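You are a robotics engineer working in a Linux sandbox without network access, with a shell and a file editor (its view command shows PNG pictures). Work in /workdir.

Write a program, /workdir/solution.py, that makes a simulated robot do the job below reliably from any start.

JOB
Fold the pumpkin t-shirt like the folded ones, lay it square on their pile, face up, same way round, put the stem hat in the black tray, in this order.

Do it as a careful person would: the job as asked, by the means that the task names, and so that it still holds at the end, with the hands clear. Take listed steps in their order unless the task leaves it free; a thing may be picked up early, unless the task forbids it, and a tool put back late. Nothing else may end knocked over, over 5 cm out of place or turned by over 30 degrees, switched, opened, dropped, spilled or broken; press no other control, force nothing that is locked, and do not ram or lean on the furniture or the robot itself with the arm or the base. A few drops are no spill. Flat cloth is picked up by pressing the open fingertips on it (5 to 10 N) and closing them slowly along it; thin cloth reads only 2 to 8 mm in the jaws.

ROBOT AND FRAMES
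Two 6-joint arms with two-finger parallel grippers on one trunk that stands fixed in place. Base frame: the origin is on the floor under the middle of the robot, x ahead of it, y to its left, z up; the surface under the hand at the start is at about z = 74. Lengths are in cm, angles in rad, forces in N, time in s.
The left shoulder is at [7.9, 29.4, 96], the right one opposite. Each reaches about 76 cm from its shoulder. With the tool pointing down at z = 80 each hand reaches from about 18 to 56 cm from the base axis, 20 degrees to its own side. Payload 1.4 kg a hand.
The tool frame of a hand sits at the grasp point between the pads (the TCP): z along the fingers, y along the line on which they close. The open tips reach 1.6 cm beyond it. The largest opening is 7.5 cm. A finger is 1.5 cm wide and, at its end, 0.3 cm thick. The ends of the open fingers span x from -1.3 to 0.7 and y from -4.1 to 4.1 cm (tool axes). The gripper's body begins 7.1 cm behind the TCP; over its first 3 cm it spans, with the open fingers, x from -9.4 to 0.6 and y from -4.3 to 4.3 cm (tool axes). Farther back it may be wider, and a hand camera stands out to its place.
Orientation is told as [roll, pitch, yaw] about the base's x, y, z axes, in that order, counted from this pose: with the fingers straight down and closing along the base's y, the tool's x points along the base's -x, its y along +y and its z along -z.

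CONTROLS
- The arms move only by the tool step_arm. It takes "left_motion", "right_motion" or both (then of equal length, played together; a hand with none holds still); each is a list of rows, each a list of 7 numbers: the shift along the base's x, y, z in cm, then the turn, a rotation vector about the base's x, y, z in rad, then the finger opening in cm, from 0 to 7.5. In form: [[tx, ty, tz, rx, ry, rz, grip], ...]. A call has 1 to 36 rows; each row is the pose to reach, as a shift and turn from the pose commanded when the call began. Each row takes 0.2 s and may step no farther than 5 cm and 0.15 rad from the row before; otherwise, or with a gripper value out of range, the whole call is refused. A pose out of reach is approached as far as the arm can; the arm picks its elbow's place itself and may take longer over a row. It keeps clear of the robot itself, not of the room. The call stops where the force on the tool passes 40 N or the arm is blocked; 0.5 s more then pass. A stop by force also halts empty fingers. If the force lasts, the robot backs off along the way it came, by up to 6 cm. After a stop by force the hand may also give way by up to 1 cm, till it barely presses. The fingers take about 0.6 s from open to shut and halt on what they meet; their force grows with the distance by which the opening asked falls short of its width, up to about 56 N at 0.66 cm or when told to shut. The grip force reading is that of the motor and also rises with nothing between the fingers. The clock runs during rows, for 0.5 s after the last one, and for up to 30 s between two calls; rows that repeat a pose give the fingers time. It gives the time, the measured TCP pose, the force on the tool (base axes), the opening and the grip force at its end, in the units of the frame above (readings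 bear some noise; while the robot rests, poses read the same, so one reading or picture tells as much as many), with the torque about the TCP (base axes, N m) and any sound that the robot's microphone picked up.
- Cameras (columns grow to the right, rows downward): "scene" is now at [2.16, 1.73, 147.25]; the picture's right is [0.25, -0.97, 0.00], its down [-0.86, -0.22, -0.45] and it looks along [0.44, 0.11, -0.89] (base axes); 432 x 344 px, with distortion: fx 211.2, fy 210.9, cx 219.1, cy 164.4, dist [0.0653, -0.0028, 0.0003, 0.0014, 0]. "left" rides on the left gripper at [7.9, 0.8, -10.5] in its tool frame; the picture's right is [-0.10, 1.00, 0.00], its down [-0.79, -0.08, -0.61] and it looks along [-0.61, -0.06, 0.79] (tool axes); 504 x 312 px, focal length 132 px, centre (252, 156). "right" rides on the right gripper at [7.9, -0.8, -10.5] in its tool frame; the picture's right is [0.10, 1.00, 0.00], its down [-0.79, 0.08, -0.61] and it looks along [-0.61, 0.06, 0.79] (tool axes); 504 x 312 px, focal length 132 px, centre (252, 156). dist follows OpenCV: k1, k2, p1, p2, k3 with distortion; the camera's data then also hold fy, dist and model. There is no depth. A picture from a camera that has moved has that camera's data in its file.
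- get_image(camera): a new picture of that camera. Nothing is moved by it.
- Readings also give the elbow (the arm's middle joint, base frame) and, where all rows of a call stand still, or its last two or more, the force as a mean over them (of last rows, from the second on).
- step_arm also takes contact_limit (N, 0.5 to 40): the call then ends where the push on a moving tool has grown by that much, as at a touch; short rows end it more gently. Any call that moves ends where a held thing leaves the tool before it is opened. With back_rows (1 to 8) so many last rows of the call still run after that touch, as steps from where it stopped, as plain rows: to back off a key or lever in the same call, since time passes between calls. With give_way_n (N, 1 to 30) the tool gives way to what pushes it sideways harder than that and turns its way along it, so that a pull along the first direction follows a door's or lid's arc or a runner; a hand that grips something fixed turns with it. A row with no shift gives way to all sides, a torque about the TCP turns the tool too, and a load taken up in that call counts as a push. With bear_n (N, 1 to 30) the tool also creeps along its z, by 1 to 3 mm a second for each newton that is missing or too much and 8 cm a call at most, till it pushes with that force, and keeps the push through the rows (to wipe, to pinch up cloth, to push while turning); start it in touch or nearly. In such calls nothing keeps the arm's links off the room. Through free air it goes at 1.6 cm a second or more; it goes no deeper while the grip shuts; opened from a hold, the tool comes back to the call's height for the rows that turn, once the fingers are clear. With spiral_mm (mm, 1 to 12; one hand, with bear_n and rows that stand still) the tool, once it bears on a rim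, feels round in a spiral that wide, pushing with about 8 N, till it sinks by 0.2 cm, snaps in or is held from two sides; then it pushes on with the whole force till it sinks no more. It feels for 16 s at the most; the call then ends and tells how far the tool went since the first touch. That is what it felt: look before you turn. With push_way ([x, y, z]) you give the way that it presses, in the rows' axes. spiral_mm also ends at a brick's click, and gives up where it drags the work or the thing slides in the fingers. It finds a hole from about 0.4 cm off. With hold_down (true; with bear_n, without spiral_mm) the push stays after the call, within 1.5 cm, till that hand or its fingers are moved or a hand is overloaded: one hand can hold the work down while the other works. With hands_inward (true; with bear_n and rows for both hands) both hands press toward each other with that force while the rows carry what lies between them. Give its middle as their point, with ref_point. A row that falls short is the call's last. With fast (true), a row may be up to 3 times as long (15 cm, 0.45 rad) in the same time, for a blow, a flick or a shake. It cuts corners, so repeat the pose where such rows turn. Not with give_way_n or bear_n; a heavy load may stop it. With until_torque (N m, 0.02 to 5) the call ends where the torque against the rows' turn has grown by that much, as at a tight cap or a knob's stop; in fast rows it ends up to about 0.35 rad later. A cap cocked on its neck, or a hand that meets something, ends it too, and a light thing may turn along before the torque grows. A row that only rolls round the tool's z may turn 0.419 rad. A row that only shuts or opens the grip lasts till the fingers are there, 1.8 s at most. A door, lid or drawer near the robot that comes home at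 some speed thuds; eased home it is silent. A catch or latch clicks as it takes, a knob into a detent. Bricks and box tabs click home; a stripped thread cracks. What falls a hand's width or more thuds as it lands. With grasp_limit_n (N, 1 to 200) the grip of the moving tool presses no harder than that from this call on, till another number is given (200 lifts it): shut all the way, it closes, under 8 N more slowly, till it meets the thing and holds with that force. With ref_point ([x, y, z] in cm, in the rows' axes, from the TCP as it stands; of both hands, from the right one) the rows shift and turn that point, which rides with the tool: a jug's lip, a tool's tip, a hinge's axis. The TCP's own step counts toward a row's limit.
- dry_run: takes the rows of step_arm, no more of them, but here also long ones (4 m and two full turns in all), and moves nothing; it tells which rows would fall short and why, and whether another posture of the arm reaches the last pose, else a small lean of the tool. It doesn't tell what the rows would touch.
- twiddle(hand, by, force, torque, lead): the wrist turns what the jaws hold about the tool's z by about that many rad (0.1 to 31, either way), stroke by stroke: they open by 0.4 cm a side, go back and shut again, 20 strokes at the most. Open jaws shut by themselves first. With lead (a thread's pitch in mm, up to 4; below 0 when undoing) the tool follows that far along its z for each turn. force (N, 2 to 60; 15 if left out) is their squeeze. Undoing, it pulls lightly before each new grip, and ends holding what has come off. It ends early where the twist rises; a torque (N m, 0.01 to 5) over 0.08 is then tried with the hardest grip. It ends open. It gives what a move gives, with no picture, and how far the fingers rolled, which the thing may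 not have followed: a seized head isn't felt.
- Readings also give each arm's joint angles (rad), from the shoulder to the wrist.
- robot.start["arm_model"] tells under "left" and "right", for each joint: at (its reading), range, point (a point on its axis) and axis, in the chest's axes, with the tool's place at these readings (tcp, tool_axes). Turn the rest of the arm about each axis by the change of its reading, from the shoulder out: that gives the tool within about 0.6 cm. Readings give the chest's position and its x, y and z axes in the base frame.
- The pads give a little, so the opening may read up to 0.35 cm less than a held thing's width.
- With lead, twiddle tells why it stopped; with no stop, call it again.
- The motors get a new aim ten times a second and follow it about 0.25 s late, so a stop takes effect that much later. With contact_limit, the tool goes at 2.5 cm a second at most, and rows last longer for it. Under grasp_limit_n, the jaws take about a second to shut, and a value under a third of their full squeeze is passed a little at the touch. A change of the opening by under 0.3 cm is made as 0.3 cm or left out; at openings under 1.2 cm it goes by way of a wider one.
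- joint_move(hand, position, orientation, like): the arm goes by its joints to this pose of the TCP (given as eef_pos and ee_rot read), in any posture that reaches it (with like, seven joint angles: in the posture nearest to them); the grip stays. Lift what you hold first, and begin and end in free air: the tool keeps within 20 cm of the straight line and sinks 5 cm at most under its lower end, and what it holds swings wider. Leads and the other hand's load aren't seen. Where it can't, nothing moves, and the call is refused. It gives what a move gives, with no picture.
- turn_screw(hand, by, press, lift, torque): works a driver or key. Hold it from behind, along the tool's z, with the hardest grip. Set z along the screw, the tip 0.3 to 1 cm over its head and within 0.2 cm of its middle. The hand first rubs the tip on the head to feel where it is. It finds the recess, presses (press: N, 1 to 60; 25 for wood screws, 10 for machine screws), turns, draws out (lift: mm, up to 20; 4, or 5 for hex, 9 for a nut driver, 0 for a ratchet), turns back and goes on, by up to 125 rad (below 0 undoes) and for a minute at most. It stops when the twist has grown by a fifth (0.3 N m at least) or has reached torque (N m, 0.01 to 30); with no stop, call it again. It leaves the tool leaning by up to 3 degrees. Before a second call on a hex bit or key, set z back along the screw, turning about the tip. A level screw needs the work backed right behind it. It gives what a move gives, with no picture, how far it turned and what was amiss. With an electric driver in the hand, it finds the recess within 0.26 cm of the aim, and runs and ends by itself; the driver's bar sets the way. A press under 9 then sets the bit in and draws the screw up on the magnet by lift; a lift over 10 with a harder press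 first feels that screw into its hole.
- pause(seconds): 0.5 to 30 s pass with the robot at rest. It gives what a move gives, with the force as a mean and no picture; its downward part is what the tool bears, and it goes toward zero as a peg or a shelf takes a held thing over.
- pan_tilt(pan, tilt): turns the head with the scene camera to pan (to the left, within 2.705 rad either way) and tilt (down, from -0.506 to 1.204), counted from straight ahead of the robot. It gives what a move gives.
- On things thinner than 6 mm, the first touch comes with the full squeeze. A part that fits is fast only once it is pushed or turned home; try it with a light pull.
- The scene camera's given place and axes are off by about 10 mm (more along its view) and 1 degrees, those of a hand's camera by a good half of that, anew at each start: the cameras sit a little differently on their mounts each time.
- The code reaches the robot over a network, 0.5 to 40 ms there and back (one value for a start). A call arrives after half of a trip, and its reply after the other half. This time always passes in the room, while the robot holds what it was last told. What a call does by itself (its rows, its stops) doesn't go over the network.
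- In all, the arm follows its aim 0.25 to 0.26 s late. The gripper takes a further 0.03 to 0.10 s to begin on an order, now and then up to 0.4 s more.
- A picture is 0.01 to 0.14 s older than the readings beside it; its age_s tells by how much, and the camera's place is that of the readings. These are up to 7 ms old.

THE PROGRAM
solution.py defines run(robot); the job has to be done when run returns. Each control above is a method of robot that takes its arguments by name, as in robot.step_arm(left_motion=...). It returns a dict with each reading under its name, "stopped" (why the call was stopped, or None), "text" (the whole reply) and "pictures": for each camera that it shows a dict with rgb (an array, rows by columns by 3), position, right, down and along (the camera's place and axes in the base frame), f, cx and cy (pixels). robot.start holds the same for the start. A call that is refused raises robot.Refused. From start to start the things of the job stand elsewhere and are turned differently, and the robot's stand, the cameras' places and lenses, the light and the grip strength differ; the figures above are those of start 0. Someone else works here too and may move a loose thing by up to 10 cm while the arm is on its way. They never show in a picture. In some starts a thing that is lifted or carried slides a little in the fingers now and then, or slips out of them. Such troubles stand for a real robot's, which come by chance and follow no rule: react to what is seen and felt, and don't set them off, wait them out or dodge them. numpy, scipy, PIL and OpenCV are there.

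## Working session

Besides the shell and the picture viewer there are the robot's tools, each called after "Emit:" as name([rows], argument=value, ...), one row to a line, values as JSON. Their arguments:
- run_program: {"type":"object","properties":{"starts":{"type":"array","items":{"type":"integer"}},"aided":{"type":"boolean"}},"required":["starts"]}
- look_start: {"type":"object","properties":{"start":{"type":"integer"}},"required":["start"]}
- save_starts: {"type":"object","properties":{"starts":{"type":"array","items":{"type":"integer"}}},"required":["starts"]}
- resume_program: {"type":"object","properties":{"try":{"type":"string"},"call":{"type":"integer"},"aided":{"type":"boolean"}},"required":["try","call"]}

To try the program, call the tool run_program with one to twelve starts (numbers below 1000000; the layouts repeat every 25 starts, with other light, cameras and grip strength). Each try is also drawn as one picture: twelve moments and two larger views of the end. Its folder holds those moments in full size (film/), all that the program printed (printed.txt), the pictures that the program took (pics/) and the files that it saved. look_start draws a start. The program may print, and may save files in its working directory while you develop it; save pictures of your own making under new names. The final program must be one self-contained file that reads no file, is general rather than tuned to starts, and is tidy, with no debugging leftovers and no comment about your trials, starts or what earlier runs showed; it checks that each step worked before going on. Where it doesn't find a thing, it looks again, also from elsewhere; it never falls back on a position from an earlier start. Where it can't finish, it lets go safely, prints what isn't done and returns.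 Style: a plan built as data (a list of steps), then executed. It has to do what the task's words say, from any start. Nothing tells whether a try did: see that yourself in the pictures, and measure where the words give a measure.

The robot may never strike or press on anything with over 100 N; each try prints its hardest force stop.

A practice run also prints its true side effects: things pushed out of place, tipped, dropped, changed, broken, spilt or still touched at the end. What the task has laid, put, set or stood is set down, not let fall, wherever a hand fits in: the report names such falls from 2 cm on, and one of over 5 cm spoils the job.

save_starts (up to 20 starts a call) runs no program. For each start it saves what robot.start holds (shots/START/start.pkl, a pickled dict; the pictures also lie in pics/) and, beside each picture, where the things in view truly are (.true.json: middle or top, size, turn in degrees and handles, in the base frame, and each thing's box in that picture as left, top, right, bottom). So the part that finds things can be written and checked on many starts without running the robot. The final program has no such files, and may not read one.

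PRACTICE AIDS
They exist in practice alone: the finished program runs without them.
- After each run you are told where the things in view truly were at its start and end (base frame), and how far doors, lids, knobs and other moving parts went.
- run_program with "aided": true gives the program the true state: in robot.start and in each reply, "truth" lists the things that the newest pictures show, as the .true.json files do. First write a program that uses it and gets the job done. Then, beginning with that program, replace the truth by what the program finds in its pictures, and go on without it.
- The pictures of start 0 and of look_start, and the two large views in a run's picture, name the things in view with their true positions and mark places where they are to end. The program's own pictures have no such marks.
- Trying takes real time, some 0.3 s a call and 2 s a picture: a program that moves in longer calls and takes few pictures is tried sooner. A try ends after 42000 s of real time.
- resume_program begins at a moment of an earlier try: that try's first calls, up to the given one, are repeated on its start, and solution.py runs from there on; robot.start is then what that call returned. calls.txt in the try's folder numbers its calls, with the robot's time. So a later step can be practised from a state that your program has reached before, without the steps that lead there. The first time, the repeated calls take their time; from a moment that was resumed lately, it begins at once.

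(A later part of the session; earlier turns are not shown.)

```bash
cd /workdir/dev; sed -n 1,420p p2.py
```

```text
# ---------------------------------------------------------------- handling cloth

SPREAD = 1.5    # how much farther apart hands side by side are than they read
STRETCH = 3.0   # how much farther apart they aim than they hold an edge
DRIFT = 0.3     # how far toward the leading hand an edge ends up from where they see it


@dataclass
class Pinch:
    """Where and how a hand is to pinch up the edge of a cloth."""
    edge: np.ndarray        # a point of the edge
    inward: np.ndarray      # the way from there into the cloth
    axes: np.ndarray
    outline: np.ndarray     # to know the cloth by in the hand's pictures
    depth: float            # how far inside the edge the inner finger lands
    margin: float = 1.4     # how far outside it the outer finger lands
    thickness: float = 0.3
    rocking: float = 0.0    # degrees a cm of closing, to keep the outer finger down beside a stack
    leader: str = None      # the hand that judges the sideways place from above, if there are two
    push_back: float = None  # where layers lie stacked: how far to take back one that is in the way
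    view: float = 4.0       # how far round the edge's point the outline is matched
    floor: float = TABLE    # the table's height there, as the hand reads it
    shift: np.ndarray = field(default_factory=lambda: np.zeros(3))  # as the hand's camera finds it

    def pose(self, above, opening=None):
        middle = self.edge + self.shift + self.inward * (self.depth - self.margin) / 2
        return Pose(at_height(middle, self.floor + self.thickness + above), self.axes,
                    opening or min(self.depth + self.margin, 7.5))

    def sight(self, picture, size=None, search=3.5):
        shift, fit = match(picture, self.outline + self.shift, self.edge + self.shift,
                           (self.floor, self.floor + self.thickness), size or self.view, search)
        if fit < 0.5:
            raise Trouble("the cloth is not where it was seen")
        return shift

    def left_behind(self, picture):
        spot = self.edge + self.shift + 0.7 * self.inward
        return TopView(picture, self.floor + 0.2, spot, 0.8, 0.1).orange().mean() > 0.5


def closing(start, inward, rocking):
    """Rows that sweep the outer finger in while the inner one stays where it is."""
    count = np.ceil(start.grip / 0.8)
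    sweeps = start.grip * np.clip(np.arange(count + 4) / count, 0, 1)
    return [Pose(start.tip + inward * (sweep + 0.3 * (sweep == start.grip)) / 2,
                 leaned(start.axes, -inward, rocking * sweep), start.grip - sweep) for sweep in sweeps]


def sight_from_above(job, pinches, **window):
    shifts = {hand: pinch.sight(job.eyes.from_hand(hand), **window) for hand, pinch in pinches.items()}
    for hand, pinch in pinches.items():
        led = shifts.get(pinch.leader or hand, np.zeros(3))
        pinch.shift = pinch.shift + led + pinch.inward * ((shifts[hand] - led) @ pinch.inward)


def land_on_edges(job, pinches, force):
    """Set the open fingers down astride the edges, and again where the cameras show them off."""
    arms = job.arms
    arms.settle({hand: [pinch.pose(3, 5.5)] for hand, pinch in pinches.items()}, step=4)
    sight_from_above(job, pinches)
    arms.settle({hand: [pinch.pose(2.5), pinch.pose(1.1)] for hand, pinch in pinches.items()})
    off = list(pinches)
    for tries_left in (2, 1, 0):
        arms.press(off, force)
        for hand in off:
            pinch = pinches[hand]
            pinch.floor = arms.pose(hand).finger_tips()[:, 2].min()
            pinch.shift = pinch.shift + pinch.sight(job.eyes.from_hand(hand))
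        aims = arms.apart({hand: pinch.pose(0).tip + arms.lag(hand) for hand, pinch in pinches.items()})
        misses = {}
        for hand, aim in aims.items():
            short, aside = Frame(arms.aim[hand].tip, heading(pinches[hand].inward)).local(aim)
            if not (-0.6 < short < 0.35 and abs(aside) < 0.4 * len(pinches) + 0.3):
                misses[hand] = (aim - arms.aim[hand].tip) * LEVEL
        if not (misses and tries_left):
            return
        clear = {hand: (SAG - arms.lag(hand)[2] + 1.5) * UP for hand in misses}
        arms.nudge({hand: [clear[hand], clear[hand] + miss, clear[hand] + miss - 0.7 * UP]
                    for hand, miss in misses.items()})
        off = list(misses)


def missed_layers(job, pinches):
    """Raise the pinched edges for a look under them. Gives the hands that left the lowest layer lying."""
    raised = {hand: 1.7 * UP + 1.5 * pinch.inward for hand, pinch in pinches.items()}
    job.arms.nudge({hand: [shift] * 2 for hand, shift in raised.items()})
    missed = [hand for hand, pinch in pinches.items() if pinch.left_behind(job.eyes.from_hand(hand))]
    job.arms.nudge({hand: [(hand in missed) * pinch.push_back * pinch.inward - raised[hand]]
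                    for hand, pinch in pinches.items()})
    return missed


def pinch_up(job, pinches, force):
    """Pinch up edges of the cloth. Gives the pose in which each hand shut."""
    arms, shut = job.arms, {}
    for hand, pinch in pinches.items():
        pinch.floor = table_reading(hand, pinch.edge)
    arms.come({hand: pinch.pose(8, 5.5) for hand, pinch in pinches.items()})
    sight_from_above(job, pinches, size=7, search=5.5)
    for _ in range(4):
        land_on_edges(job, pinches, force)
        arms.bear({hand: closing(arms.aim[hand], pinch.inward, pinch.rocking)
                   for hand, pinch in pinches.items()}, force)
        shut.update({hand: arms.pose(hand) for hand in pinches})
        arms.lift({hand: UP + 0.3 * pinch.inward for hand, pinch in pinches.items()})
        stacked = {hand: pinch for hand, pinch in pinches.items()
                   if arms.holds(hand) and pinch.push_back is not None}
        missed = missed_layers(job, stacked) if stacked else []
        pinches = {hand: pinch for hand, pinch in pinches.items() if hand in missed or not arms.holds(hand)}
        if not pinches:
            return shut
        arms.move({hand: [Pose(grip=5.5)] * 3 for hand in pinches})
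        for hand, pinch in pinches.items():
            pinch.depth += 0.2
            pinch.axes = leaned(pinch.axes, -pinch.inward, 3 if hand in missed else -2)
    raise Trouble("the fingers do not get hold of the cloth")


def release(arms, hands, onward, way):
    """Open a little along a way of (on, up, opening, lean back), so that the edge falls flat."""
    paths = {}
    for hand in hands:
        tip, axes, _ = arms.aim[hand]
        path = [Pose(tip + on * onward + up * UP, leaned(axes, -onward, back), grip)
                for on, up, grip, back in way]
        paths[hand] = path + [Pose(path[-1].tip - 4 * path[-1].axes[:, 2])]
    arms.move(paths, step=1.5)


def dropping(stroke):
    """A release that lets the edge fall while the fingers move on."""
    return [(0.3, 0, 1.5, 0), (0.8, 0, 2.5, 0), (stroke, 0.5, 2.5, 0), (stroke, 2, 2.5, 0)]


def wiping(stroke):
    """A release that strokes the gathered cloth out flat."""
    return [(0.4, 0, 1.7, 0), (1.1, -0.2, 3.2, 1), (1.7, -0.3, 4.2, 3), (2.9, -0.6, 4.2, 8),
            (stroke + 0.9, -0.6, 4.2, 18), (stroke + 1.4, 2, 4.2, 18)]


def check_hold(arms, hands):
    if not all(arms.holds(hand) for hand in hands):
        raise Trouble("the cloth slipped out of the fingers")


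def swing(arms, hand, end, axes, height, bow=np.zeros((5, 3))):
    """Carry a pinched edge over in an arc, bowed sideways by the given offsets."""
    start, way = arms.pose(hand), []
    for share in np.linspace(0, 1, 15)[1:]:
        tip = (start.tip + (end - start.tip) * (1 - np.cos(np.pi * share)) / 2
               + UP * (height * np.sin(np.pi * share) + arms.lag(hand)[2])
               + [np.interp(share, (0, 0.3, 0.55, 0.8, 1), offsets) for offsets in bow.T])
        way.append(Pose(tip, blend(arms.aim[hand].axes, axes, min(1, 2 * share))))
    arms.move({hand: way + way[-1:]}, step=2.6, turn=0.13)
    check_hold(arms, [hand])


class Pair:
    """Both hands side by side, each at its own distance from the axis of a frame on the table.

    The arms read a place differently, so each has its own copy of the frame. The arm nearer to its
    shoulder is the stiffer and truer one: it leads sideways, and the other keeps a held edge taut.
    """

    def __init__(self, job, frames, aside, gap):
        self.arms, self.eyes = job.arms, job.eyes
        self.frames, self.aside, self.gap = frames, aside, gap
        self.thickness = 0.0                    # of the thinner of the two holds, as the jaws shut on it
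        self.felt = dict.fromkeys(SIDES, 0.0)   # how much higher than expected each has felt the table

    @property
    def leader(self):
        return nearer_hand(self.frames["left"].origin)

    @property
    def frame(self):
        return self.frames[self.leader]

    def floor(self, hand, place):
        return table_reading(hand, place) + self.felt[hand]

    def shift(self, by):
        self.frames = {hand: frame.shifted(by) for hand, frame in self.frames.items()}

    def carry(self, way, step=2.5):
        """Go along a way of (u, height, pitch)."""
        paths, across = {hand: [] for hand in SIDES}, self.frame.v
        for u, z, pitch in way:
            tips = {hand: frame.at(u, self.aside[hand], z) + self.arms.lag(hand)
                    for hand, frame in self.frames.items()}
            for hand, side in SIDES.items():
                tip = tips[hand] + (self.floor(hand, tips[hand]) - TABLE) * UP
                if hand != self.leader:
                    tip = tip + across * ((tips[self.leader] - tip) @ across + side * self.gap)
                paths[hand].append(Pose(tip, paired(hand, tip, self.frame.deg, pitch)))
        self.arms.move(paths, step=step, turn=0.13)

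    def sight(self, outline, corner, thickness, **window):
        """Move the frames to where the hand cameras find an outline, each by the corner on its side."""
        shifts = {}
        for hand, side in SIDES.items():
            frame = self.frames[hand]
            spot = frame.at(corner[0], side * corner[1])
            floor = self.floor(hand, spot)
            shift, fit = match(self.eyes.from_hand(hand), frame.polygon(outline), spot,
                               (floor, floor + thickness), **window)
            if fit > 0.5:
                shifts[hand] = shift
        for hand in SIDES:
            shift = shifts.get(hand, next(iter(shifts.values()), np.zeros(3)))
            self.frames[hand] = self.frames[hand].shifted(shift)

    def centre(self):
        """Where the two hands find the cloth at different places sideways, go halfway between them."""
        off = {hand: frame.local(self.arms.pose(hand).tip)[1] - self.aside[hand]
               for hand, frame in self.frames.items()}
        excess = np.mean(list(off.values())) - off[self.leader] + SIDES[self.leader] * DRIFT
        self.shift(-np.clip(excess, -1.5, 1.5) * self.frame.v)

    def let_fall(self, way, sense=1):
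        """Release the edge along the frame's heading, or against it, and take the hands apart."""
        release(self.arms, SIDES, sense * self.frame.u, way)
        self.arms.nudge({hand: [6 * side * self.frame.v + 3 * UP - 3 * self.frame.u]
                         for hand, side in SIDES.items()})


def take_edge(job, frame, outline, spot, force, tilt, **settings):
    """Pinch up an edge that runs across a frame, at a spot (u, v) and at its mirror image."""
    leader = nearer_hand(frame.origin)
    edges = {hand: frame.at(spot[0], side * spot[1]) for hand, side in SIDES.items()}
    pinches = {hand: Pinch(edge, frame.u, paired(hand, edge, frame.deg, -tilt), frame.polygon(outline),
                           leader=leader, **settings) for hand, edge in edges.items()}
    for hand, side in SIDES.items():
        if hand != leader:
            pinches[hand].shift = -side * SPREAD * frame.v
    shut = pinch_up(job, pinches, force)
    frames = {hand: frame.shifted(pinch.shift) for hand, pinch in pinches.items()}
    aside = {hand: frames[hand].local(shut[hand].tip)[1] for hand in SIDES}
    pair = Pair(job, frames, aside, distance(shut["left"].tip, shut["right"].tip) + STRETCH)
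    pair.thickness = min(pose.grip for pose in shut.values())
    pair.felt = {hand: pinch.floor - table_reading(hand, pinch.edge) for hand, pinch in pinches.items()}
    return pair


def drag(arms, starts, ways, force, catch_ups=0):
    """Press the open fingers on the cloth and take it along ways of (shift, tool axes)."""
    arms.come({hand: start.raised(6) for hand, start in starts.items()})
    arms.settle({hand: [start.raised(1.4)] for hand, start in starts.items()})
    arms.press(list(starts), force)
    goals = {hand: arms.pose(hand).tip + way[-1][0] for hand, way in ways.items()}
    pressing = {"step": 0.8, "turn": 0.13, "bear_n": force, "push_way": [0, 0, -1]}
    arms.move({hand: [Pose(arms.aim[hand].tip + shift, axes) for shift, axes in way + way[-1:]]
               for hand, way in ways.items()}, **pressing)
    for _ in range(catch_ups):
        behind = {hand: [(goal - arms.pose(hand).tip) * LEVEL] * 2 for hand, goal in goals.items()}
        if np.linalg.norm(list(behind.values()), axis=-1).max() > 0.4:
            arms.nudge(behind, **pressing)
    arms.lift(dict.fromkeys(starts, 3 * UP))
    arms.nudge({hand: [UP - 4 * arms.aim[hand].axes[:, 2]] for hand in starts})


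def slide(arms, frames, height, shift, by, force):
    """Shift and turn folded cloth with a hand on either side, ahead of its middle so as to pull it."""
    starts, ways, aside = {}, {}, PAIR_GAP / 2 + 0.3
    for hand, side in SIDES.items():
        frame = frames[hand]
        first, last = Frame(frame.origin, frame.deg - by / 2), Frame(frame.origin + shift, frame.deg + by / 2)
        ahead = np.clip(1.5 * shift @ frame.u, -2.5, 2.5)
        tip, end = first.at(ahead, side * aside, height), last.at(ahead, side * (aside + 0.2), height)
        starts[hand] = Pose(tip, paired(hand, tip, first.deg), 2)
        ways[hand] = [(end - tip, paired(hand, end, last.deg))]
    drag(arms, starts, ways, force, catch_ups=3)


def crosswise(hand, tip, yaw):
    """Tool axes that close across a heading, leaning back to reach, or forward to clear the plate."""
    forward = (PLATE_EDGE + 10.5 - tip[0]) * 4.5
    if forward > 0:
        return leaned(upright(yaw), direction(yaw), min(forward, 33))
    return least_lean(hand, tip, yaw, -direction(yaw))


# ---------------------------------------------------------------- the steps

HALF_WIDTH = 9.0                            # of the folded shirt
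SLEEVE_GRIP = (29.6, 22.5)                  # where on its edge a sleeve is pinched
SLEEVE_DEPTH, SLEEVE_TILT = 2.3, 3          # how deep that pinch is, and how far the hand leans outward
SLEEVE_ARC = 6.6                            # how high the sleeve is swung
SLEEVE_BOW = (0, -3, -2, 2, 1.5)            # toward the hem first, so that its corner goes over too
SLEEVE_TRAVEL = {("left", 1): (-0.5, 19.6, 2.8),    # along, across and up, by hand and side:
                 ("left", -1): (0.0, 19.3, 3.8),    # a little short, for a fold cannot be pushed back
                 ("right", -1): (-1.1, 18.0, 3.0)}
FOLD_LINE = np.array([(6.5, 8.6), (28, 9.1)])   # narrower at the hem, which is to hide under the chest
EASY_REACH = {"left": 53.5, "right": 62.5}  # to the right sleeve's tip, and to where that tip is to go
HEM_CLEAR = 25.3                            # the least x at which hands side by side can work
HEM_APEX = (20.5, 19.5)                     # x and height to which the hem is lifted
HEM_SHORT, HEM_DROP = 5.7, 2.4              # how far short of the nape and how high it is let go
TURN = 190                                  # of the hand, for a half turn of the packet under it
SHOULDER_GRIP = (0.3, 5.8)                  # where the packet's open end is pinched
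GRIP_DEPTHS = (7.2, 7.9, 8.5)               # of that pinch, attempt by attempt
ALL_LAYERS = 0.58                           # the least that shoulders and hem together read in the jaws
LAY_START, LAY_ASIDE = -12.3, -0.9          # where the hanging packet is lowered, from the pile's middle
LAY_DROP = 6.5                              # how high its open end is let go
FACE_PLACE = (-0.5, 0.6)                    # of the print, beyond the pile's, when their edges match best


class Job:
    """The robot, and what its scene camera has shown so far."""

    def __init__(self, robot):
        self.arms = Arms(robot)
        self.eyes = Eyes(robot, self.arms)
        self.attempts = 0           # at the present step
        self.bias = np.zeros(3)     # from where the scene camera sees a thing to where the hands find it
        self.shirt = None           # frame of the shirt, at the middle of its hem
        self.cloth = None           # the patch that it covers
        self.scale = 1.0            # from widths in the scene camera's pictures to true ones
        self.turned = False
        self.pile = None            # the patch of the pile
        self.pile_frames = None     # where each hand finds the pile
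        self.pair = None            # the hands, while they hold the folded shirt
        self.gathered = None        # how much of its length they have gathered up
        self.laid = None            # frame of the shirt on the pile
        self.tray = self.hat = None

    def see_shirt(self):
        """Find the shirt again, whichever of its sides are folded in by now."""
        def finder(picture):
            patch = nearest(cloth_patches(picture, 0.5), self.shirt.at(20, 0))
            if patch is None or patch.area < 450:
                return None
            frame, share = max((fit_outline(picture, patch, shirt_outline(folded), self.shirt)
                                for folded in ((), (1,), (1, -1))), key=lambda fit: fit[1])
            return (frame, patch) if share > 0.4 else None

        self.shirt, self.cloth = self.eyes.find("shirt", finder)

    def fold_excess(self, side):
        """How far outside its line a fold lies, at the hem and at the chest, while its sleeve is held."""
        patches = cloth_patches(self.eyes.picture("scene"), 0.5)
        self.cloth = nearest(patches, self.shirt.at(12, 0)) or self.cloth
        other_edge = self.edge_line(-side, range(5, 21, 2))
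        u, v = np.transpose([self.outermost(side, u - 2, u + 2) for u in FOLD_LINE[:, 0]])
        widths = self.scale * (side * (v - np.polyval(other_edge, u)) + GRID / 2)
        return widths - FOLD_LINE[:, 1] - (HEM_CORNER[1] if side > 0 else FOLD_LINE[:, 1])

    def see_packet(self):
        def finder(picture):
            patches = [patch for patch in cloth_patches(picture, 1.3)
                       if distance(patch.centre, self.pile.centre) > 12]
            patch = nearest(patches, self.cloth.centre)
            return patch and patch.boxed(20)

        self.cloth = self.eyes.find("shirt", finder)

    def outermost(self, side, first=-5, last=45):
        """The point (u, v) of the shirt's edge that lies farthest to one side, in a stretch of u."""
        u, v = self.shirt.local(self.cloth.outline)
        index = np.argmax(np.where((first < u) & (u < last), side * v, -99))
        return u[index], v[index]

    def edge_line(self, side, stations):
        """The straight line v(u) that one side's edge follows."""
        return np.polyfit(*np.transpose([self.outermost(side, u - 1, u + 1) for u in stations]), 1)


def survey(job):
    job.shirt, job.cloth = job.eyes.find("shirt", find_spread_shirt)
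    job.scale = 2 * HEM_CORNER[1] / width_near_hem(job.shirt, job.cloth)
    job.pile = job.eyes.find("pile", lambda picture: find_pile(picture, job.cloth.centre))


def calibrate(job):
    """Over the bright shirt the dark finger tips show where each hand's camera sits.

    A hand's own shadow can hide them, so it is judged in several poses.
    """
    errors = {hand: [] for hand in SIDES}
    for height, axes in ((18, least_lean), (5, paired), (8, least_lean)):
        spots = {hand: job.shirt.at(11, 9.5 * side, height) for hand, side in SIDES.items()}
        job.arms.come({hand: Pose(tip, axes(hand, tip, 0), 5.5) for hand, tip in spots.items()})
        for hand in SIDES:
            error = mount_error(job.eyes.picture(hand), job.arms.pose(hand))
            if error is not None:
                errors[hand].append(error)
                job.eyes.mount[hand] = np.median(errors[hand], axis=0)


def side_is_in(job, side):
    job.see_shirt()
    return side * job.outermost(side, first=14)[1] < HALF_WIDTH + 4.5


def overreach(job):
    """By how much the fold of the right side lies beyond each hand's easy reach."""
    (u, v), shirt = SLEEVE_GRIP, job.shirt.shifted(job.bias)
    spots = {"left": shirt.at(u, -v), "right": shirt.at(u, 0)}
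    return {hand: reach(hand, spot) - EASY_REACH[hand] for hand, spot in spots.items()}


def pull(job, spot, by):
    """Press on the shirt at a spot (u, v) and draw it along its length."""
    shirt = job.shirt.shifted(job.bias)
    tip, shift = shirt.at(*spot, 0.6), by * shirt.u
    axes = crosswise("left", tip + shift, shirt.deg)
    drag(job.arms, {"left": Pose(tip, axes, 4.5)}, {"left": [(shift, axes)]}, 6)
    job.shirt = job.shirt.shifted(shift)
    job.see_shirt()


def draw_nearer(job):
    room = job.eyes.find("mat", partial(room_before_hem, shirt=job.shirt))
    if min(overreach(job).values()) > 0.5 and room > 1.2:
        pull(job, (5, -1), -room - 0.4)


def draw_in(job, hand, side):
```

```bash
cd /workdir/dev; sed -n 420,770p p2.py; cat debug.py var.py
```

```text
def draw_in(job, hand, side):
    """Bring a fold to its line: it follows the held sleeve half way across, and turns as that goes along."""
    for most in (3.2, 2.2, 1.2):
        hem, chest = np.maximum(job.fold_excess(side), 0)
        if max(hem, chest) < 0.35:
            return
        shift = max(hem - chest, -0.3 * chest) * job.shirt.u - 2 * chest * side * job.shirt.v
        job.arms.nudge({hand: [shift * min(1, most / np.linalg.norm(shift))] * 2}, step=0.8)


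def fold_side(job, side):
    """Take the sleeve by its tip over to the middle; the whole side follows it."""
    if side * job.outermost(side)[1] < SLEEVE_TIP[1] - 3:
        return tuck(job, side, job.outermost(side, first=14))
    (u, v), shirt = SLEEVE_GRIP, job.shirt.shifted(job.bias)
    edge, hand = shirt.at(u, side * v), "left" if side > 0 else min(SIDES, key=overreach(job).get)
    axes = crosswise(hand, edge, shirt.deg)
    pinch = Pinch(edge, -side * shirt.v, leaned(axes, side * shirt.v, SLEEVE_TILT),
                  shirt.polygon(shirt_outline()), SLEEVE_DEPTH)
    shut = pinch_up(job, {hand: pinch}, 5)[hand]
    if side > 0:
        job.bias = job.bias + pinch.shift
    onward, across, up = SLEEVE_TRAVEL[hand, side]
    end = shut.tip + onward * shirt.u + across * pinch.inward
    end[2] = table_reading(hand, end) + up
    farthest = end + max(SLEEVE_BOW) * shirt.u
    if not reaches(hand, farthest, axes):
        axes = least_lean(hand, farthest, shirt.deg, spare=2.5)
    swing(job.arms, hand, end, axes, SLEEVE_ARC, np.outer(SLEEVE_BOW, shirt.u))
    draw_in(job, hand, side)
    release(job.arms, [hand], pinch.inward, dropping(SLEEVE_DEPTH + 1.2))


def hem_is_clear(job):
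    return (job.shirt.origin + job.bias)[0] > HEM_CLEAR - 1.2


def pull_out(job):
    pull(job, (35.3, 0), HEM_CLEAR + 0.5 - (job.shirt.origin + job.bias)[0])


def stray_corners(job):
    """The hem's corners that stand out beyond the straight line of their side's fold."""
    strays = []
    for side in (1, -1):
        line = job.edge_line(side, range(17, 35, 2))
        u, v = job.outermost(side, last=12)
        if side * (v - np.polyval(line, u)) > 2.2 or side * v > HALF_WIDTH + 3:
            strays.append((side, (u, v)))
    return strays


def tuck(job, side, point):
    """Turn in a point that sticks out on one side."""
    shirt, (u, v) = job.shirt.shifted(job.bias), point
    edge, across = shirt.at(max(u, 1.5), v), -side * shirt.v
    hand = nearer_hand(shirt.at(u, v / 2))
    pinch = Pinch(edge, across, crosswise(hand, edge, shirt.deg), job.cloth.outline + job.bias, 2.3)
    shut = pinch_up(job, {hand: pinch}, 5)[hand]
    if u < 12:
        end, height = shirt.at(1.5, side * 5.3) + pinch.shift, 5
    else:
        excess = side * v - HALF_WIDTH
        end, height = shut.tip + (2 * excess - 4.5) * across, 0.6 * excess
    end[2] = table_reading(hand, end) + 2
    swing(job.arms, hand, end, crosswise(hand, end, shirt.deg), height)
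    release(job.arms, [hand], across, dropping(2))


def tuck_corner(job):
    tuck(job, *stray_corners(job)[0])
    job.see_shirt()


def fold_across(job):
    """Lift the hem till the shirt slides within reach, then lay it just short of the collar."""
    shirt = job.shirt.shifted(job.bias)
    left, right = (job.outermost(side, last=3)[1] for side in (1, -1))
    hem, half = shirt.shifted(shirt.v * (left + right) / 2), (left - right) / 2 + 0.2
    pair = take_edge(job, hem, [(0, half), (20, half), (20, -half), (0, -half)], (0, half - 2.4), 6,
                     tilt=9, depth=2.4, thickness=0.7, push_back=0, view=6)
    job.bias = job.bias + pair.frame.origin - hem.origin
    pair.shift(shirt.origin - hem.origin)
    back = HEM_APEX[0] - pair.frame.origin[0]
    pair.carry([(2.5, 6, 0), (1.5, 11, -5), (back, HEM_APEX[1], -10)])
    check_hold(job.arms, SIDES)
    pair.shift(pair.frame.u * (back + 44.5 - HEM_APEX[1] - NAPE[0]))
    end = NAPE[0] - HEM_SHORT
    for stop, search in (((end - 10, 13, -5), 5.0), ((end - 3.5, 5.2, 0), 3.0)):
        pair.carry([stop])
        pair.sight(shirt_outline((1, -1)), (38.5, 7.5), 0.6, size=search + 1, search=search)
    pair.centre()
    pair.carry([(end - 1.5, HEM_DROP + 0.8, 0)] + [(end, HEM_DROP, 0)] * 2, 2)
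    pair.let_fall(dropping(2))


def is_packet(job):
    job.see_packet()
    return job.cloth.length < 26


def is_turned(job):
    """The end with the sloping shoulders, which is the less filled one, faces the robot."""
    u, _ = job.cloth.frame.local(job.cloth.points)
    return job.turned and np.sum(u < u.min() + 2) < 1.2 * np.sum(u > u.max() - 2)


def turn_packet(job):
    """Press on the packet's middle and turn it on the table; it stays a little behind the hand."""
    packet = job.cloth.frame.shifted(job.bias)
    by = -TURN - packet.deg
    yaw = heading(packet.origin - SHOULDER["left"]) - by / 2
    shift = vec(41, job.pile.centre[1] + job.bias[1] + 31.5, TABLE) - packet.origin
    way = [(shift * share, upright(yaw + by * share)) for share in (0.25, 0.5, 0.75, 1)]
    drag(job.arms, {"left": Pose(packet.at(0, 0, 2), upright(yaw), 7.4)}, {"left": way}, 10)
    job.turned = True
    job.arms.move({"left": [Pose(job.arms.aim["left"].tip + 3 * UP, upright(yaw + by / 2))]})
    job.see_packet()


def is_straight(job):
    return abs(job.cloth.frame.deg) < 10 + 4 * job.attempts


def straighten_packet(job):
    frame = Frame(job.cloth.frame.origin + job.bias, 0)
    slide(job.arms, dict.fromkeys(SIDES, frame), 2, np.zeros(3), -1.1 * job.cloth.frame.deg, 5)
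    job.see_packet()


def measure_pile(job):
    """Find the pile's far corners with the hands where they will end up laying the shirt."""
    job.pile = job.eyes.find("pile", lambda picture: find_pile(picture, job.pile.centre))
    frame = job.pile.frame.shifted(job.bias + job.pile.frame.u)
    pair = Pair(job, dict.fromkeys(SIDES, frame), {hand: 6.5 * side for hand, side in SIDES.items()}, 12)
    spots = {hand: frame.at(2, 8 * side, 12) for hand, side in SIDES.items()}
    job.arms.come({hand: Pose(tip, paired(hand, tip, frame.deg), 4) for hand, tip in spots.items()})
    for _ in range(2):
        pair.carry([(4.5, LAY_DROP + 0.7, 8)], 4)
        pair.sight(PILE_OUTLINE, (8.5, 7.5), PILE_HEIGHT - 0.5)
    job.pile_frames = pair.frames
    job.arms.rise(SIDES, 88)


def take_packet(job):
    """Gather the shoulders, which stick out from under the hem, into one grip with the hem."""
    packet, length = job.cloth.frame.shifted(job.bias), job.cloth.length
    outline = [(NECK_POINT[0] - u, v) for u, v in shirt_outline((1, -1))]
    job.gathered = depth = GRIP_DEPTHS[job.attempts] + np.clip(0.5 * (length - 21), -0.3, 0.4)
    margin = min(0.3, 7.5 - depth)
    job.pair = take_edge(job, packet.shifted(-packet.u * (length / 2 + 0.5)), outline, SHOULDER_GRIP, 6,
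                         tilt=24 - 2.5 * (depth + margin), rocking=2.5, depth=depth, margin=margin,
                         push_back=1.5)
    if job.pair.thickness < ALL_LAYERS and not job.attempts:
        job.pair.let_fall(wiping(depth - 1), sense=-1)
        raise Trouble("the hem is not in the grip")
    job.pair.carry([(depth + 1, 5, 0)])
    check_hold(job.arms, SIDES)


def lay_on_pile(job):
    """Let the packet hang from its open end, and lay it over away from the robot."""
    lifting = [(2.5, 11, 0), (4, 16, 0), (5, 20, -5), (5, 22, -5)]
    job.pair.carry([(job.gathered + on, up, pitch) for on, up, pitch in lifting])
    start = max(LAY_START, PLATE_EDGE + 2.3 - job.pile_frames["right"].origin[0])
    aside, run = LAY_ASIDE - 0.3 * (start - LAY_START), job.cloth.length - job.gathered + 1.1
    frames = {hand: frame.shifted(aside * frame.v) for hand, frame in job.pile_frames.items()}
    pair = Pair(job, frames, job.pair.aside, job.pair.gap)
    pair.carry([(start + 5, 22, -5), (start, 21, -3)])
    check_hold(job.arms, SIDES)
    for curve in ([(0, 0.7, 3), (0.15, 0.62, 3), (0.45, 0.48, 3), (0.77, 0.22, 5)],
                  [(0.95, 0.05, 8), (1, 0, 8), (1, 0, 8)]):
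        pair.carry([(start + on * run, LAY_DROP + up * run, pitch) for on, up, pitch in curve], 2)
    pair.let_fall(wiping(job.gathered + 0.4))


def is_square(job):
    """The shirt's print lies over the place where that of the pile showed."""
    def finder(picture):
        stack = nearest(cloth_patches(picture, LAID_HEIGHT), job.pile.centre)
        if stack and stack.shows_face:
            frame, likeness = match_face(job.pile, stack)
            return (frame, stack.boxed(0)) if likeness > 0.7 else None

    face, stack = job.eyes.find("shirt's face", finder)
    if stack.fill < 0.92 and stack.width > 22:
        raise Trouble("a part of the shirt hangs off the pile")
    job.laid = face.shifted(face.origin - face.at(*FACE_PLACE))
    pile, slack = job.pile.frame, 1 + 0.3 * job.attempts
    return distance(job.laid.origin, pile.origin) < 1.2 * slack and abs(job.laid.deg - pile.deg) < 6.5 * slack


def square_up(job):
    """Slide the shirt into place. The right hand keeps off the pile's edge, where it would drag the pile."""
    pile = job.pile.frame
    shift, by = pile.origin - job.laid.origin, pile.deg - job.laid.deg
    inward = (max(shift @ pile.v, 0) / 2 + 0.3) * pile.v
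    frames = {hand: frame.shifted(inward - shift) for hand, frame in job.pile_frames.items()}
    slide(job.arms, frames, LAID_HEIGHT, 1.05 * shift, 0.85 * by, 4)


def stem_grip(job, hand, place, leans=range(20, 50, 2)):
    """The tool's axes and lean for holding the hat at a place, with its camera clear of the pile."""
    straight = heading(place - SHOULDER[hand])
    for swerve in sorted(range(-60, 61, 10), key=abs):
        for lean in leans:
            axes = leaned(upright(straight + swerve), -direction(straight + swerve), lean)
            tip = on_stem(place, axes).tip
            camera = tip + axes @ CAMERA_CORNER
            beside = np.abs(job.pile_frames[hand].local(camera)).max() > HALF_WIDTH + 6
            if reaches(hand, tip, axes) and (beside or camera[2] > place[2] + LAID_HEIGHT + 1.3):
                return axes, lean
    return None, None


def on_stem(place, axes, grip=None, onward=0.0):
    beyond, height = STEM_GRIP
    return Pose(place + (beyond + onward) * unit(axes[:, 2] * LEVEL) + height * UP, axes, grip)


def hover_over_hat(job, hand):
    """Close in on the hat by the hand's camera, following it if it has been moved."""
    hat = job.hat + job.bias
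    axes, lean = stem_grip(job, hand, hat)
    job.arms.come({hand: on_stem(hat, axes, 7).raised(12)})
    for height in (12, 4.5, 4.5, 4.5, 4.5):
        job.arms.settle({hand: [on_stem(hat, axes).raised(height)] * 2})
        seen = find_hat(job.eyes.from_hand(hand), hat, close=True)
        if seen is None:
            raise Trouble("the hat is not where it was seen")
        moved, hat = distance(seen, hat), seen
        if height < 12 and moved < 0.8:
            break
        if moved > 2.5:
            axes, lean = stem_grip(job, hand, hat)
            if axes is None:
                raise Trouble(f"the hat is out of the {hand} hand's reach")
    return hat, axes, lean


def take_hat(job, hand, hat, axes):
    """Take the hat by its stem. Gives how much higher than planned the fingers hold it."""
    arms = job.arms
    arms.settle({hand: [on_stem(hat, axes, 5.5).raised(1.5)]})
    for onward in (0, 0.6, -0.6):
        grip = on_stem(hat, axes, 5.5, onward)
        arms.arrive(hand, grip)
        arms.move({hand: [Pose(grip=0)]}, grasp_limit_n=15)
        higher = arms.pose(hand).tip[2] - grip.tip[2]
        arms.nudge({hand: [HAT_CARRY * UP]}, step=1.5)
        if arms.holds(hand, 0.5):
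            return higher
        arms.move({hand: [Pose(grip=5.5)] * 3})
    raise Trouble("the fingers missed the hat")


def move_hat(job):
    """Set the hat in the tray or, with the left hand, down where the right one reaches it."""
    arms = job.arms
    hand = next((hand for hand in ("right", "left") if stem_grip(job, hand, job.hat + job.bias)[1]), None)
    if hand is None:
        raise Trouble("the hat is out of reach")
    hat, axes, lean = hover_over_hat(job, hand)
    place, floor = (job.tray.origin + job.bias, TRAY_FLOOR) if hand == "right" else (HANDOVER, 0)
    place = at_height(place, hat[2] + table_reading(hand, place) - table_reading(hand, hat))
    end_axes, _ = stem_grip(job, hand, place, [lean])
    if end_axes is None:
        raise Trouble("the tray is out of reach")
    down = floor + take_hat(job, hand, hat, axes)
    for within in (12, 3):
        arms.settle({hand: [on_stem(place, end_axes).raised(down + HAT_CARRY)]}, step=2, turn=0.1)
        tray = hand == "right" and find_tray(job.eyes.from_hand(hand), place, within)
        if tray:
            place = at_height(tray.origin, place[2])
    if not arms.holds(hand, 0.5):
        raise Trouble("the hat slipped out of the fingers")
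    arms.settle({hand: [on_stem(place, end_axes).raised(down + 2)]}, step=2)
    arms.settle({hand: [on_stem(place, end_axes).raised(down - 0.2)] * 2}, step=0.7)
    arms.move({hand: [Pose(grip=5)] * 3}, grasp_limit_n=200)
    arms.nudge({hand: [4 * UP, 13 * UP]})


def hat_is_in_tray(job):
    job.tray = job.eyes.find("tray", find_tray)
    job.hat = job.eyes.find("hat", lambda picture: find_hat(picture, job.tray.origin))
    return np.abs(job.tray.local(job.hat)).max() < 2.8


# ---------------------------------------------------------------- the plan

Step = namedtuple("Step", "name act done tries", defaults=(None, 2))

PLAN = [
    Step("find the shirt and the pile", survey),
    Step("check the hand cameras", calibrate),
    Step("fold the left side in", partial(fold_side, side=1), partial(side_is_in, side=1), 3),
    Step("draw the right sleeve within easy reach", draw_nearer),
    Step("fold the right side in", partial(fold_side, side=-1), partial(side_is_in, side=-1), 3),
    Step("pull the hem clear of the robot", pull_out, hem_is_clear, 3),
    Step("turn the hem corners in", tuck_corner, lambda job: not stray_corners(job), 3),
    Step("fold the hem up to the collar", fold_across, is_packet),
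    Step("turn the folded shirt round", turn_packet, is_turned),
    Step("set it straight", straighten_packet, is_straight, 3),
    Step("measure the pile", measure_pile),
    Step("take the folded shirt by its open end", take_packet, tries=len(GRIP_DEPTHS)),
    Step("lay it on the pile", lay_on_pile, tries=1),
    Step("set it square on the pile", square_up, is_square, 3),
    Step("put the hat in the tray", move_hat, hat_is_in_tray, 6),
]


def let_go(arms):
    """Set down whatever the hands hold, open them and raise them."""
    holding = [hand for hand in SIDES if arms.holds(hand)]
    if holding:
        arms.move({hand: [Pose(at_height(arms.aim[hand].tip, TABLE + 2))] for hand in holding},
                  contact_limit=10)
        arms.move({hand: [Pose(grip=5)] * 3 for hand in holding}, grasp_limit_n=200)
    arms.rise(SIDES, 88)


def carry_out(job, step):
    """Act till the step's check finds it done; a step without one checks itself as it goes."""
    for attempts in range(step.tries + 1):
        job.attempts = attempts
        try:
            if step.done and step.done(job):
                return True
            if attempts < step.tries:
                step.act(job)
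                if not step.done:
                    return True
        except (Trouble, job.arms.robot.Refused) as trouble:
            print(f"Trouble in '{step.name}': {trouble}")
            with suppress(Trouble, job.arms.robot.Refused):
                let_go(job.arms)
    return False


def run(robot):
    job = Job(robot)
    for index, step in enumerate(PLAN):
        if not carry_out(job, step):
            print("Not done:", "; ".join(step.name for step in PLAN[index:]))
            break
    with suppress(Trouble, robot.Refused):
        job.arms.park()


# ================= development only =================
import os, re, pickle, glob
_m = re.search(r'(\d+)_start(\d+)', os.getcwd())
RUN, START = (int(_m[1]), int(_m[2])) if _m else (0, int(os.environ.get('START', 0)))
_LOG = open('log.txt', 'w')
np.set_printoptions(precision=2, suppress=True, linewidth=200)
def log(*a): print(*a, file=_LOG, flush=True)
class D: step = 0; calls = 0; count = {}; resume = None; stop = 99; tag = ''; truth = []
def _caller():
    import sys
    f = sys._getframe(2); names = []
    while f:
        if f.f_code.co_name not in ('move', 'play', 'bear', 'call', 'settle', 'nudge', '<dictcomp>', '<listcomp>', '<genexpr>', 'picture', 'from_hand'): names.append(f.f_code.co_name)
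        f = f.f_back
    return names[0]
class Proxy:
    def __init__(s, robot): s._r = robot; s.start = robot.start; s.Refused = robot.Refused; s.last = robot.start
    def __getattr__(s, name):
        def call(**kw):
            D.calls += 1
            r = getattr(s._r, name)(**kw)
            if name == 'step_arm':
                s.last = r; out = f"{D.calls} [{r['time_s']:.0f}] {_caller()}"
                for h in SIDES:
                    if h + '_motion' in kw:
                        R = Rotation.from_euler('xyz', r[h + '_ee_rot']).as_matrix() @ POINTING_DOWN
                        out += f" {h[0]}{np.round(r[h + '_eef_pos'] + R @ TIP, 1)}{np.degrees(r[h + '_ee_rot']).round().astype(int)} F{np.round(r[h + '_force']).astype(int)} o{r[h + '_opening']}/{r[h + '_finger_force']:.0f}"
                log(re.sub(r'\[ +', '[', re.sub(' +', ' ', out)), ('STOP ' + str(r['stopped'])[:100]) if r['stopped'] else '')
                for line in r['text'].split('\n'):
                    if not re.match(r'(time_s|left_|right_|chest|head|stopped|stops so|(left|right) joints allow)', line): log('  !!', line[:160])
            if name == 'get_image':
                cam = kw['camera']; key = f"{D.step}{cam[0]}"; D.count[key] = D.count.get(key, -1) + 1
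                data = (r['pictures'][cam], {k: v for k, v in r.items() if k != 'pictures'}, {k: v for k, v in s.last.items() if k != 'pictures'})
                for n in [f"{key}{D.count[key]}"] + [f"S{D.step}"] * (cam == 'scene'): pickle.dump(data, open(f'p_{n}.pkl', 'wb'))
                D.truth = r.get('truth') or []
                T = [t for t in D.truth if t['name'] == ('stem hat' if D.step == len(PLAN) - 1 else 'pumpkin t-shirt')]
                log(f"{D.calls} pic {key}{D.count[key]}", *(([T[0]['own_corners'], T[0]['neck'], T[0]['top_z']] if 'neck' in T[0] else [T[0]['centre'], T[0]['tilt']]) if T else []))
            return r
        return call
def _logged(name, show):
    f = globals()[name]
    def g(*a, **k):
        r = f(*a, **k); log('  >', name, show(r, a)); return r
    globals()[name] = g
_logged('match', lambda r, a: f"{r[0][:2]} q{r[1]:.2f} at {(a[2] + r[0])[:2]}")
_logged('mount_error', lambda r, a: r); _logged('find_hat', lambda r, a: r); _logged('take_edge', lambda r, a: np.array([r.gap, *r.aside.values()])); _logged('find_tray', lambda r, a: r and r.origin[:2])
def _plain(v):
    if isinstance(v, (Frame, Patch)): return ('@', type(v).__name__, _plain(vars(v)))
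    if isinstance(v, Pose): return ('@', 'Pose', v._asdict())
    return {k: _plain(x) for k, x in v.items()} if isinstance(v, dict) else v
def _rich(v):
    if isinstance(v, tuple) and v and isinstance(v[0], str) and v[0] == '@':
        if v[1] == 'Pose': return Pose(**v[2])
        o = object.__new__(globals()[v[1]]); vars(o).update(_rich(v[2])); return o
    return {k: _rich(x) for k, x in v.items()} if isinstance(v, dict) else v
def peek(job, *cams):
    for c in cams: job.eyes.picture(c)
_carry_out = carry_out
def carry_out(job, step):
    D.step = PLAN.index(step)
    if D.step > D.stop: return True
    if D.resume:
        if D.step < D.resume[1]: return True
        st = _rich(pickle.load(open(f'/workdir/runs/{D.resume[0]:03d}_start{START}/state{D.resume[-1]}.pkl', 'rb'))); D.resume = None
        job.arms.aim = st.pop('aim'); job.eyes.mount = st.pop('mount'); job.eyes.gains = st.pop('gains'); job.eyes.head = st.pop('head'); D.calls = st.pop('calls'); vars(job).update(st)
    st = {k: v for k, v in vars(job).items() if k not in ('arms', 'eyes', 'pair')}
    pickle.dump(_plain(dict(st, aim=job.arms.aim, mount=job.eyes.mount, gains=job.eyes.gains, head=job.eyes.head, calls=D.calls)), open(f'state{D.step}.pkl', 'wb'))
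    log(f"== {D.step} {step.name} (call {D.calls}) bias {job.bias[:2]}")
    ok = _carry_out(job, step)
    if D.step == 13: log('  > square:', ok); ok = True
    c = job.cloth
    if c is not None: log('  > after:', ok, 'shirt', job.shirt.origin[:2], round(job.shirt.deg, 1), *(('box', c.frame.origin[:2], c.frame.deg, np.array([c.length, c.width, c.fill])) if c.frame else ('out', np.array(job.outermost(1)), np.array(job.outermost(-1)))))
    return ok
_print = print
def print(*a, **k):
    if 'file' not in k: log('  PRINT', *a)
    _print(*a, **k)
_run = run
def run(robot):
    _run(Proxy(robot))
    if D.stop < 99: robot.pan_tilt(pan=2.6, tilt=-.4)
_release = release
def release(arms, hands, *a):
    for h in list(hands)[:1]: arms.robot.get_image(camera=h)
    _release(arms, hands, *a)
    for h in list(hands)[:1]: arms.robot.get_image(camera=h)
_check_hold = check_hold
def check_hold(arms, hands):
    for h in hands if len(hands) > 1 else (): arms.robot.get_image(camera=h)
    _check_hold(arms, hands)
_logged('missed_layers', lambda r, a: r)
_logged('match_face', lambda r, a: f"shift {np.array(a[0].frame.local(r[0].origin))} turn {r[0].deg - a[0].frame.deg} q{r[1]:.2f}")
_fold_excess = Job.fold_excess
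def fold_excess(self, side):
    w = _fold_excess(self, side); log(f'  > hem_width {w[0]:.2f} {w[1]:.2f}'); return w
Job.fold_excess = fold_excess
_logged('overreach', lambda r, a: np.array(list(r.values()))); _logged('room_before_hem', lambda r, a: r)
_centre = Pair.centre
def centre(self):
    a = self.frame.origin.copy(); _centre(self); log('  > centre', round((self.frame.origin - a) @ self.frame.v, 2), 'felt', np.array(list(self.felt.values())))
Pair.centre = centre
```

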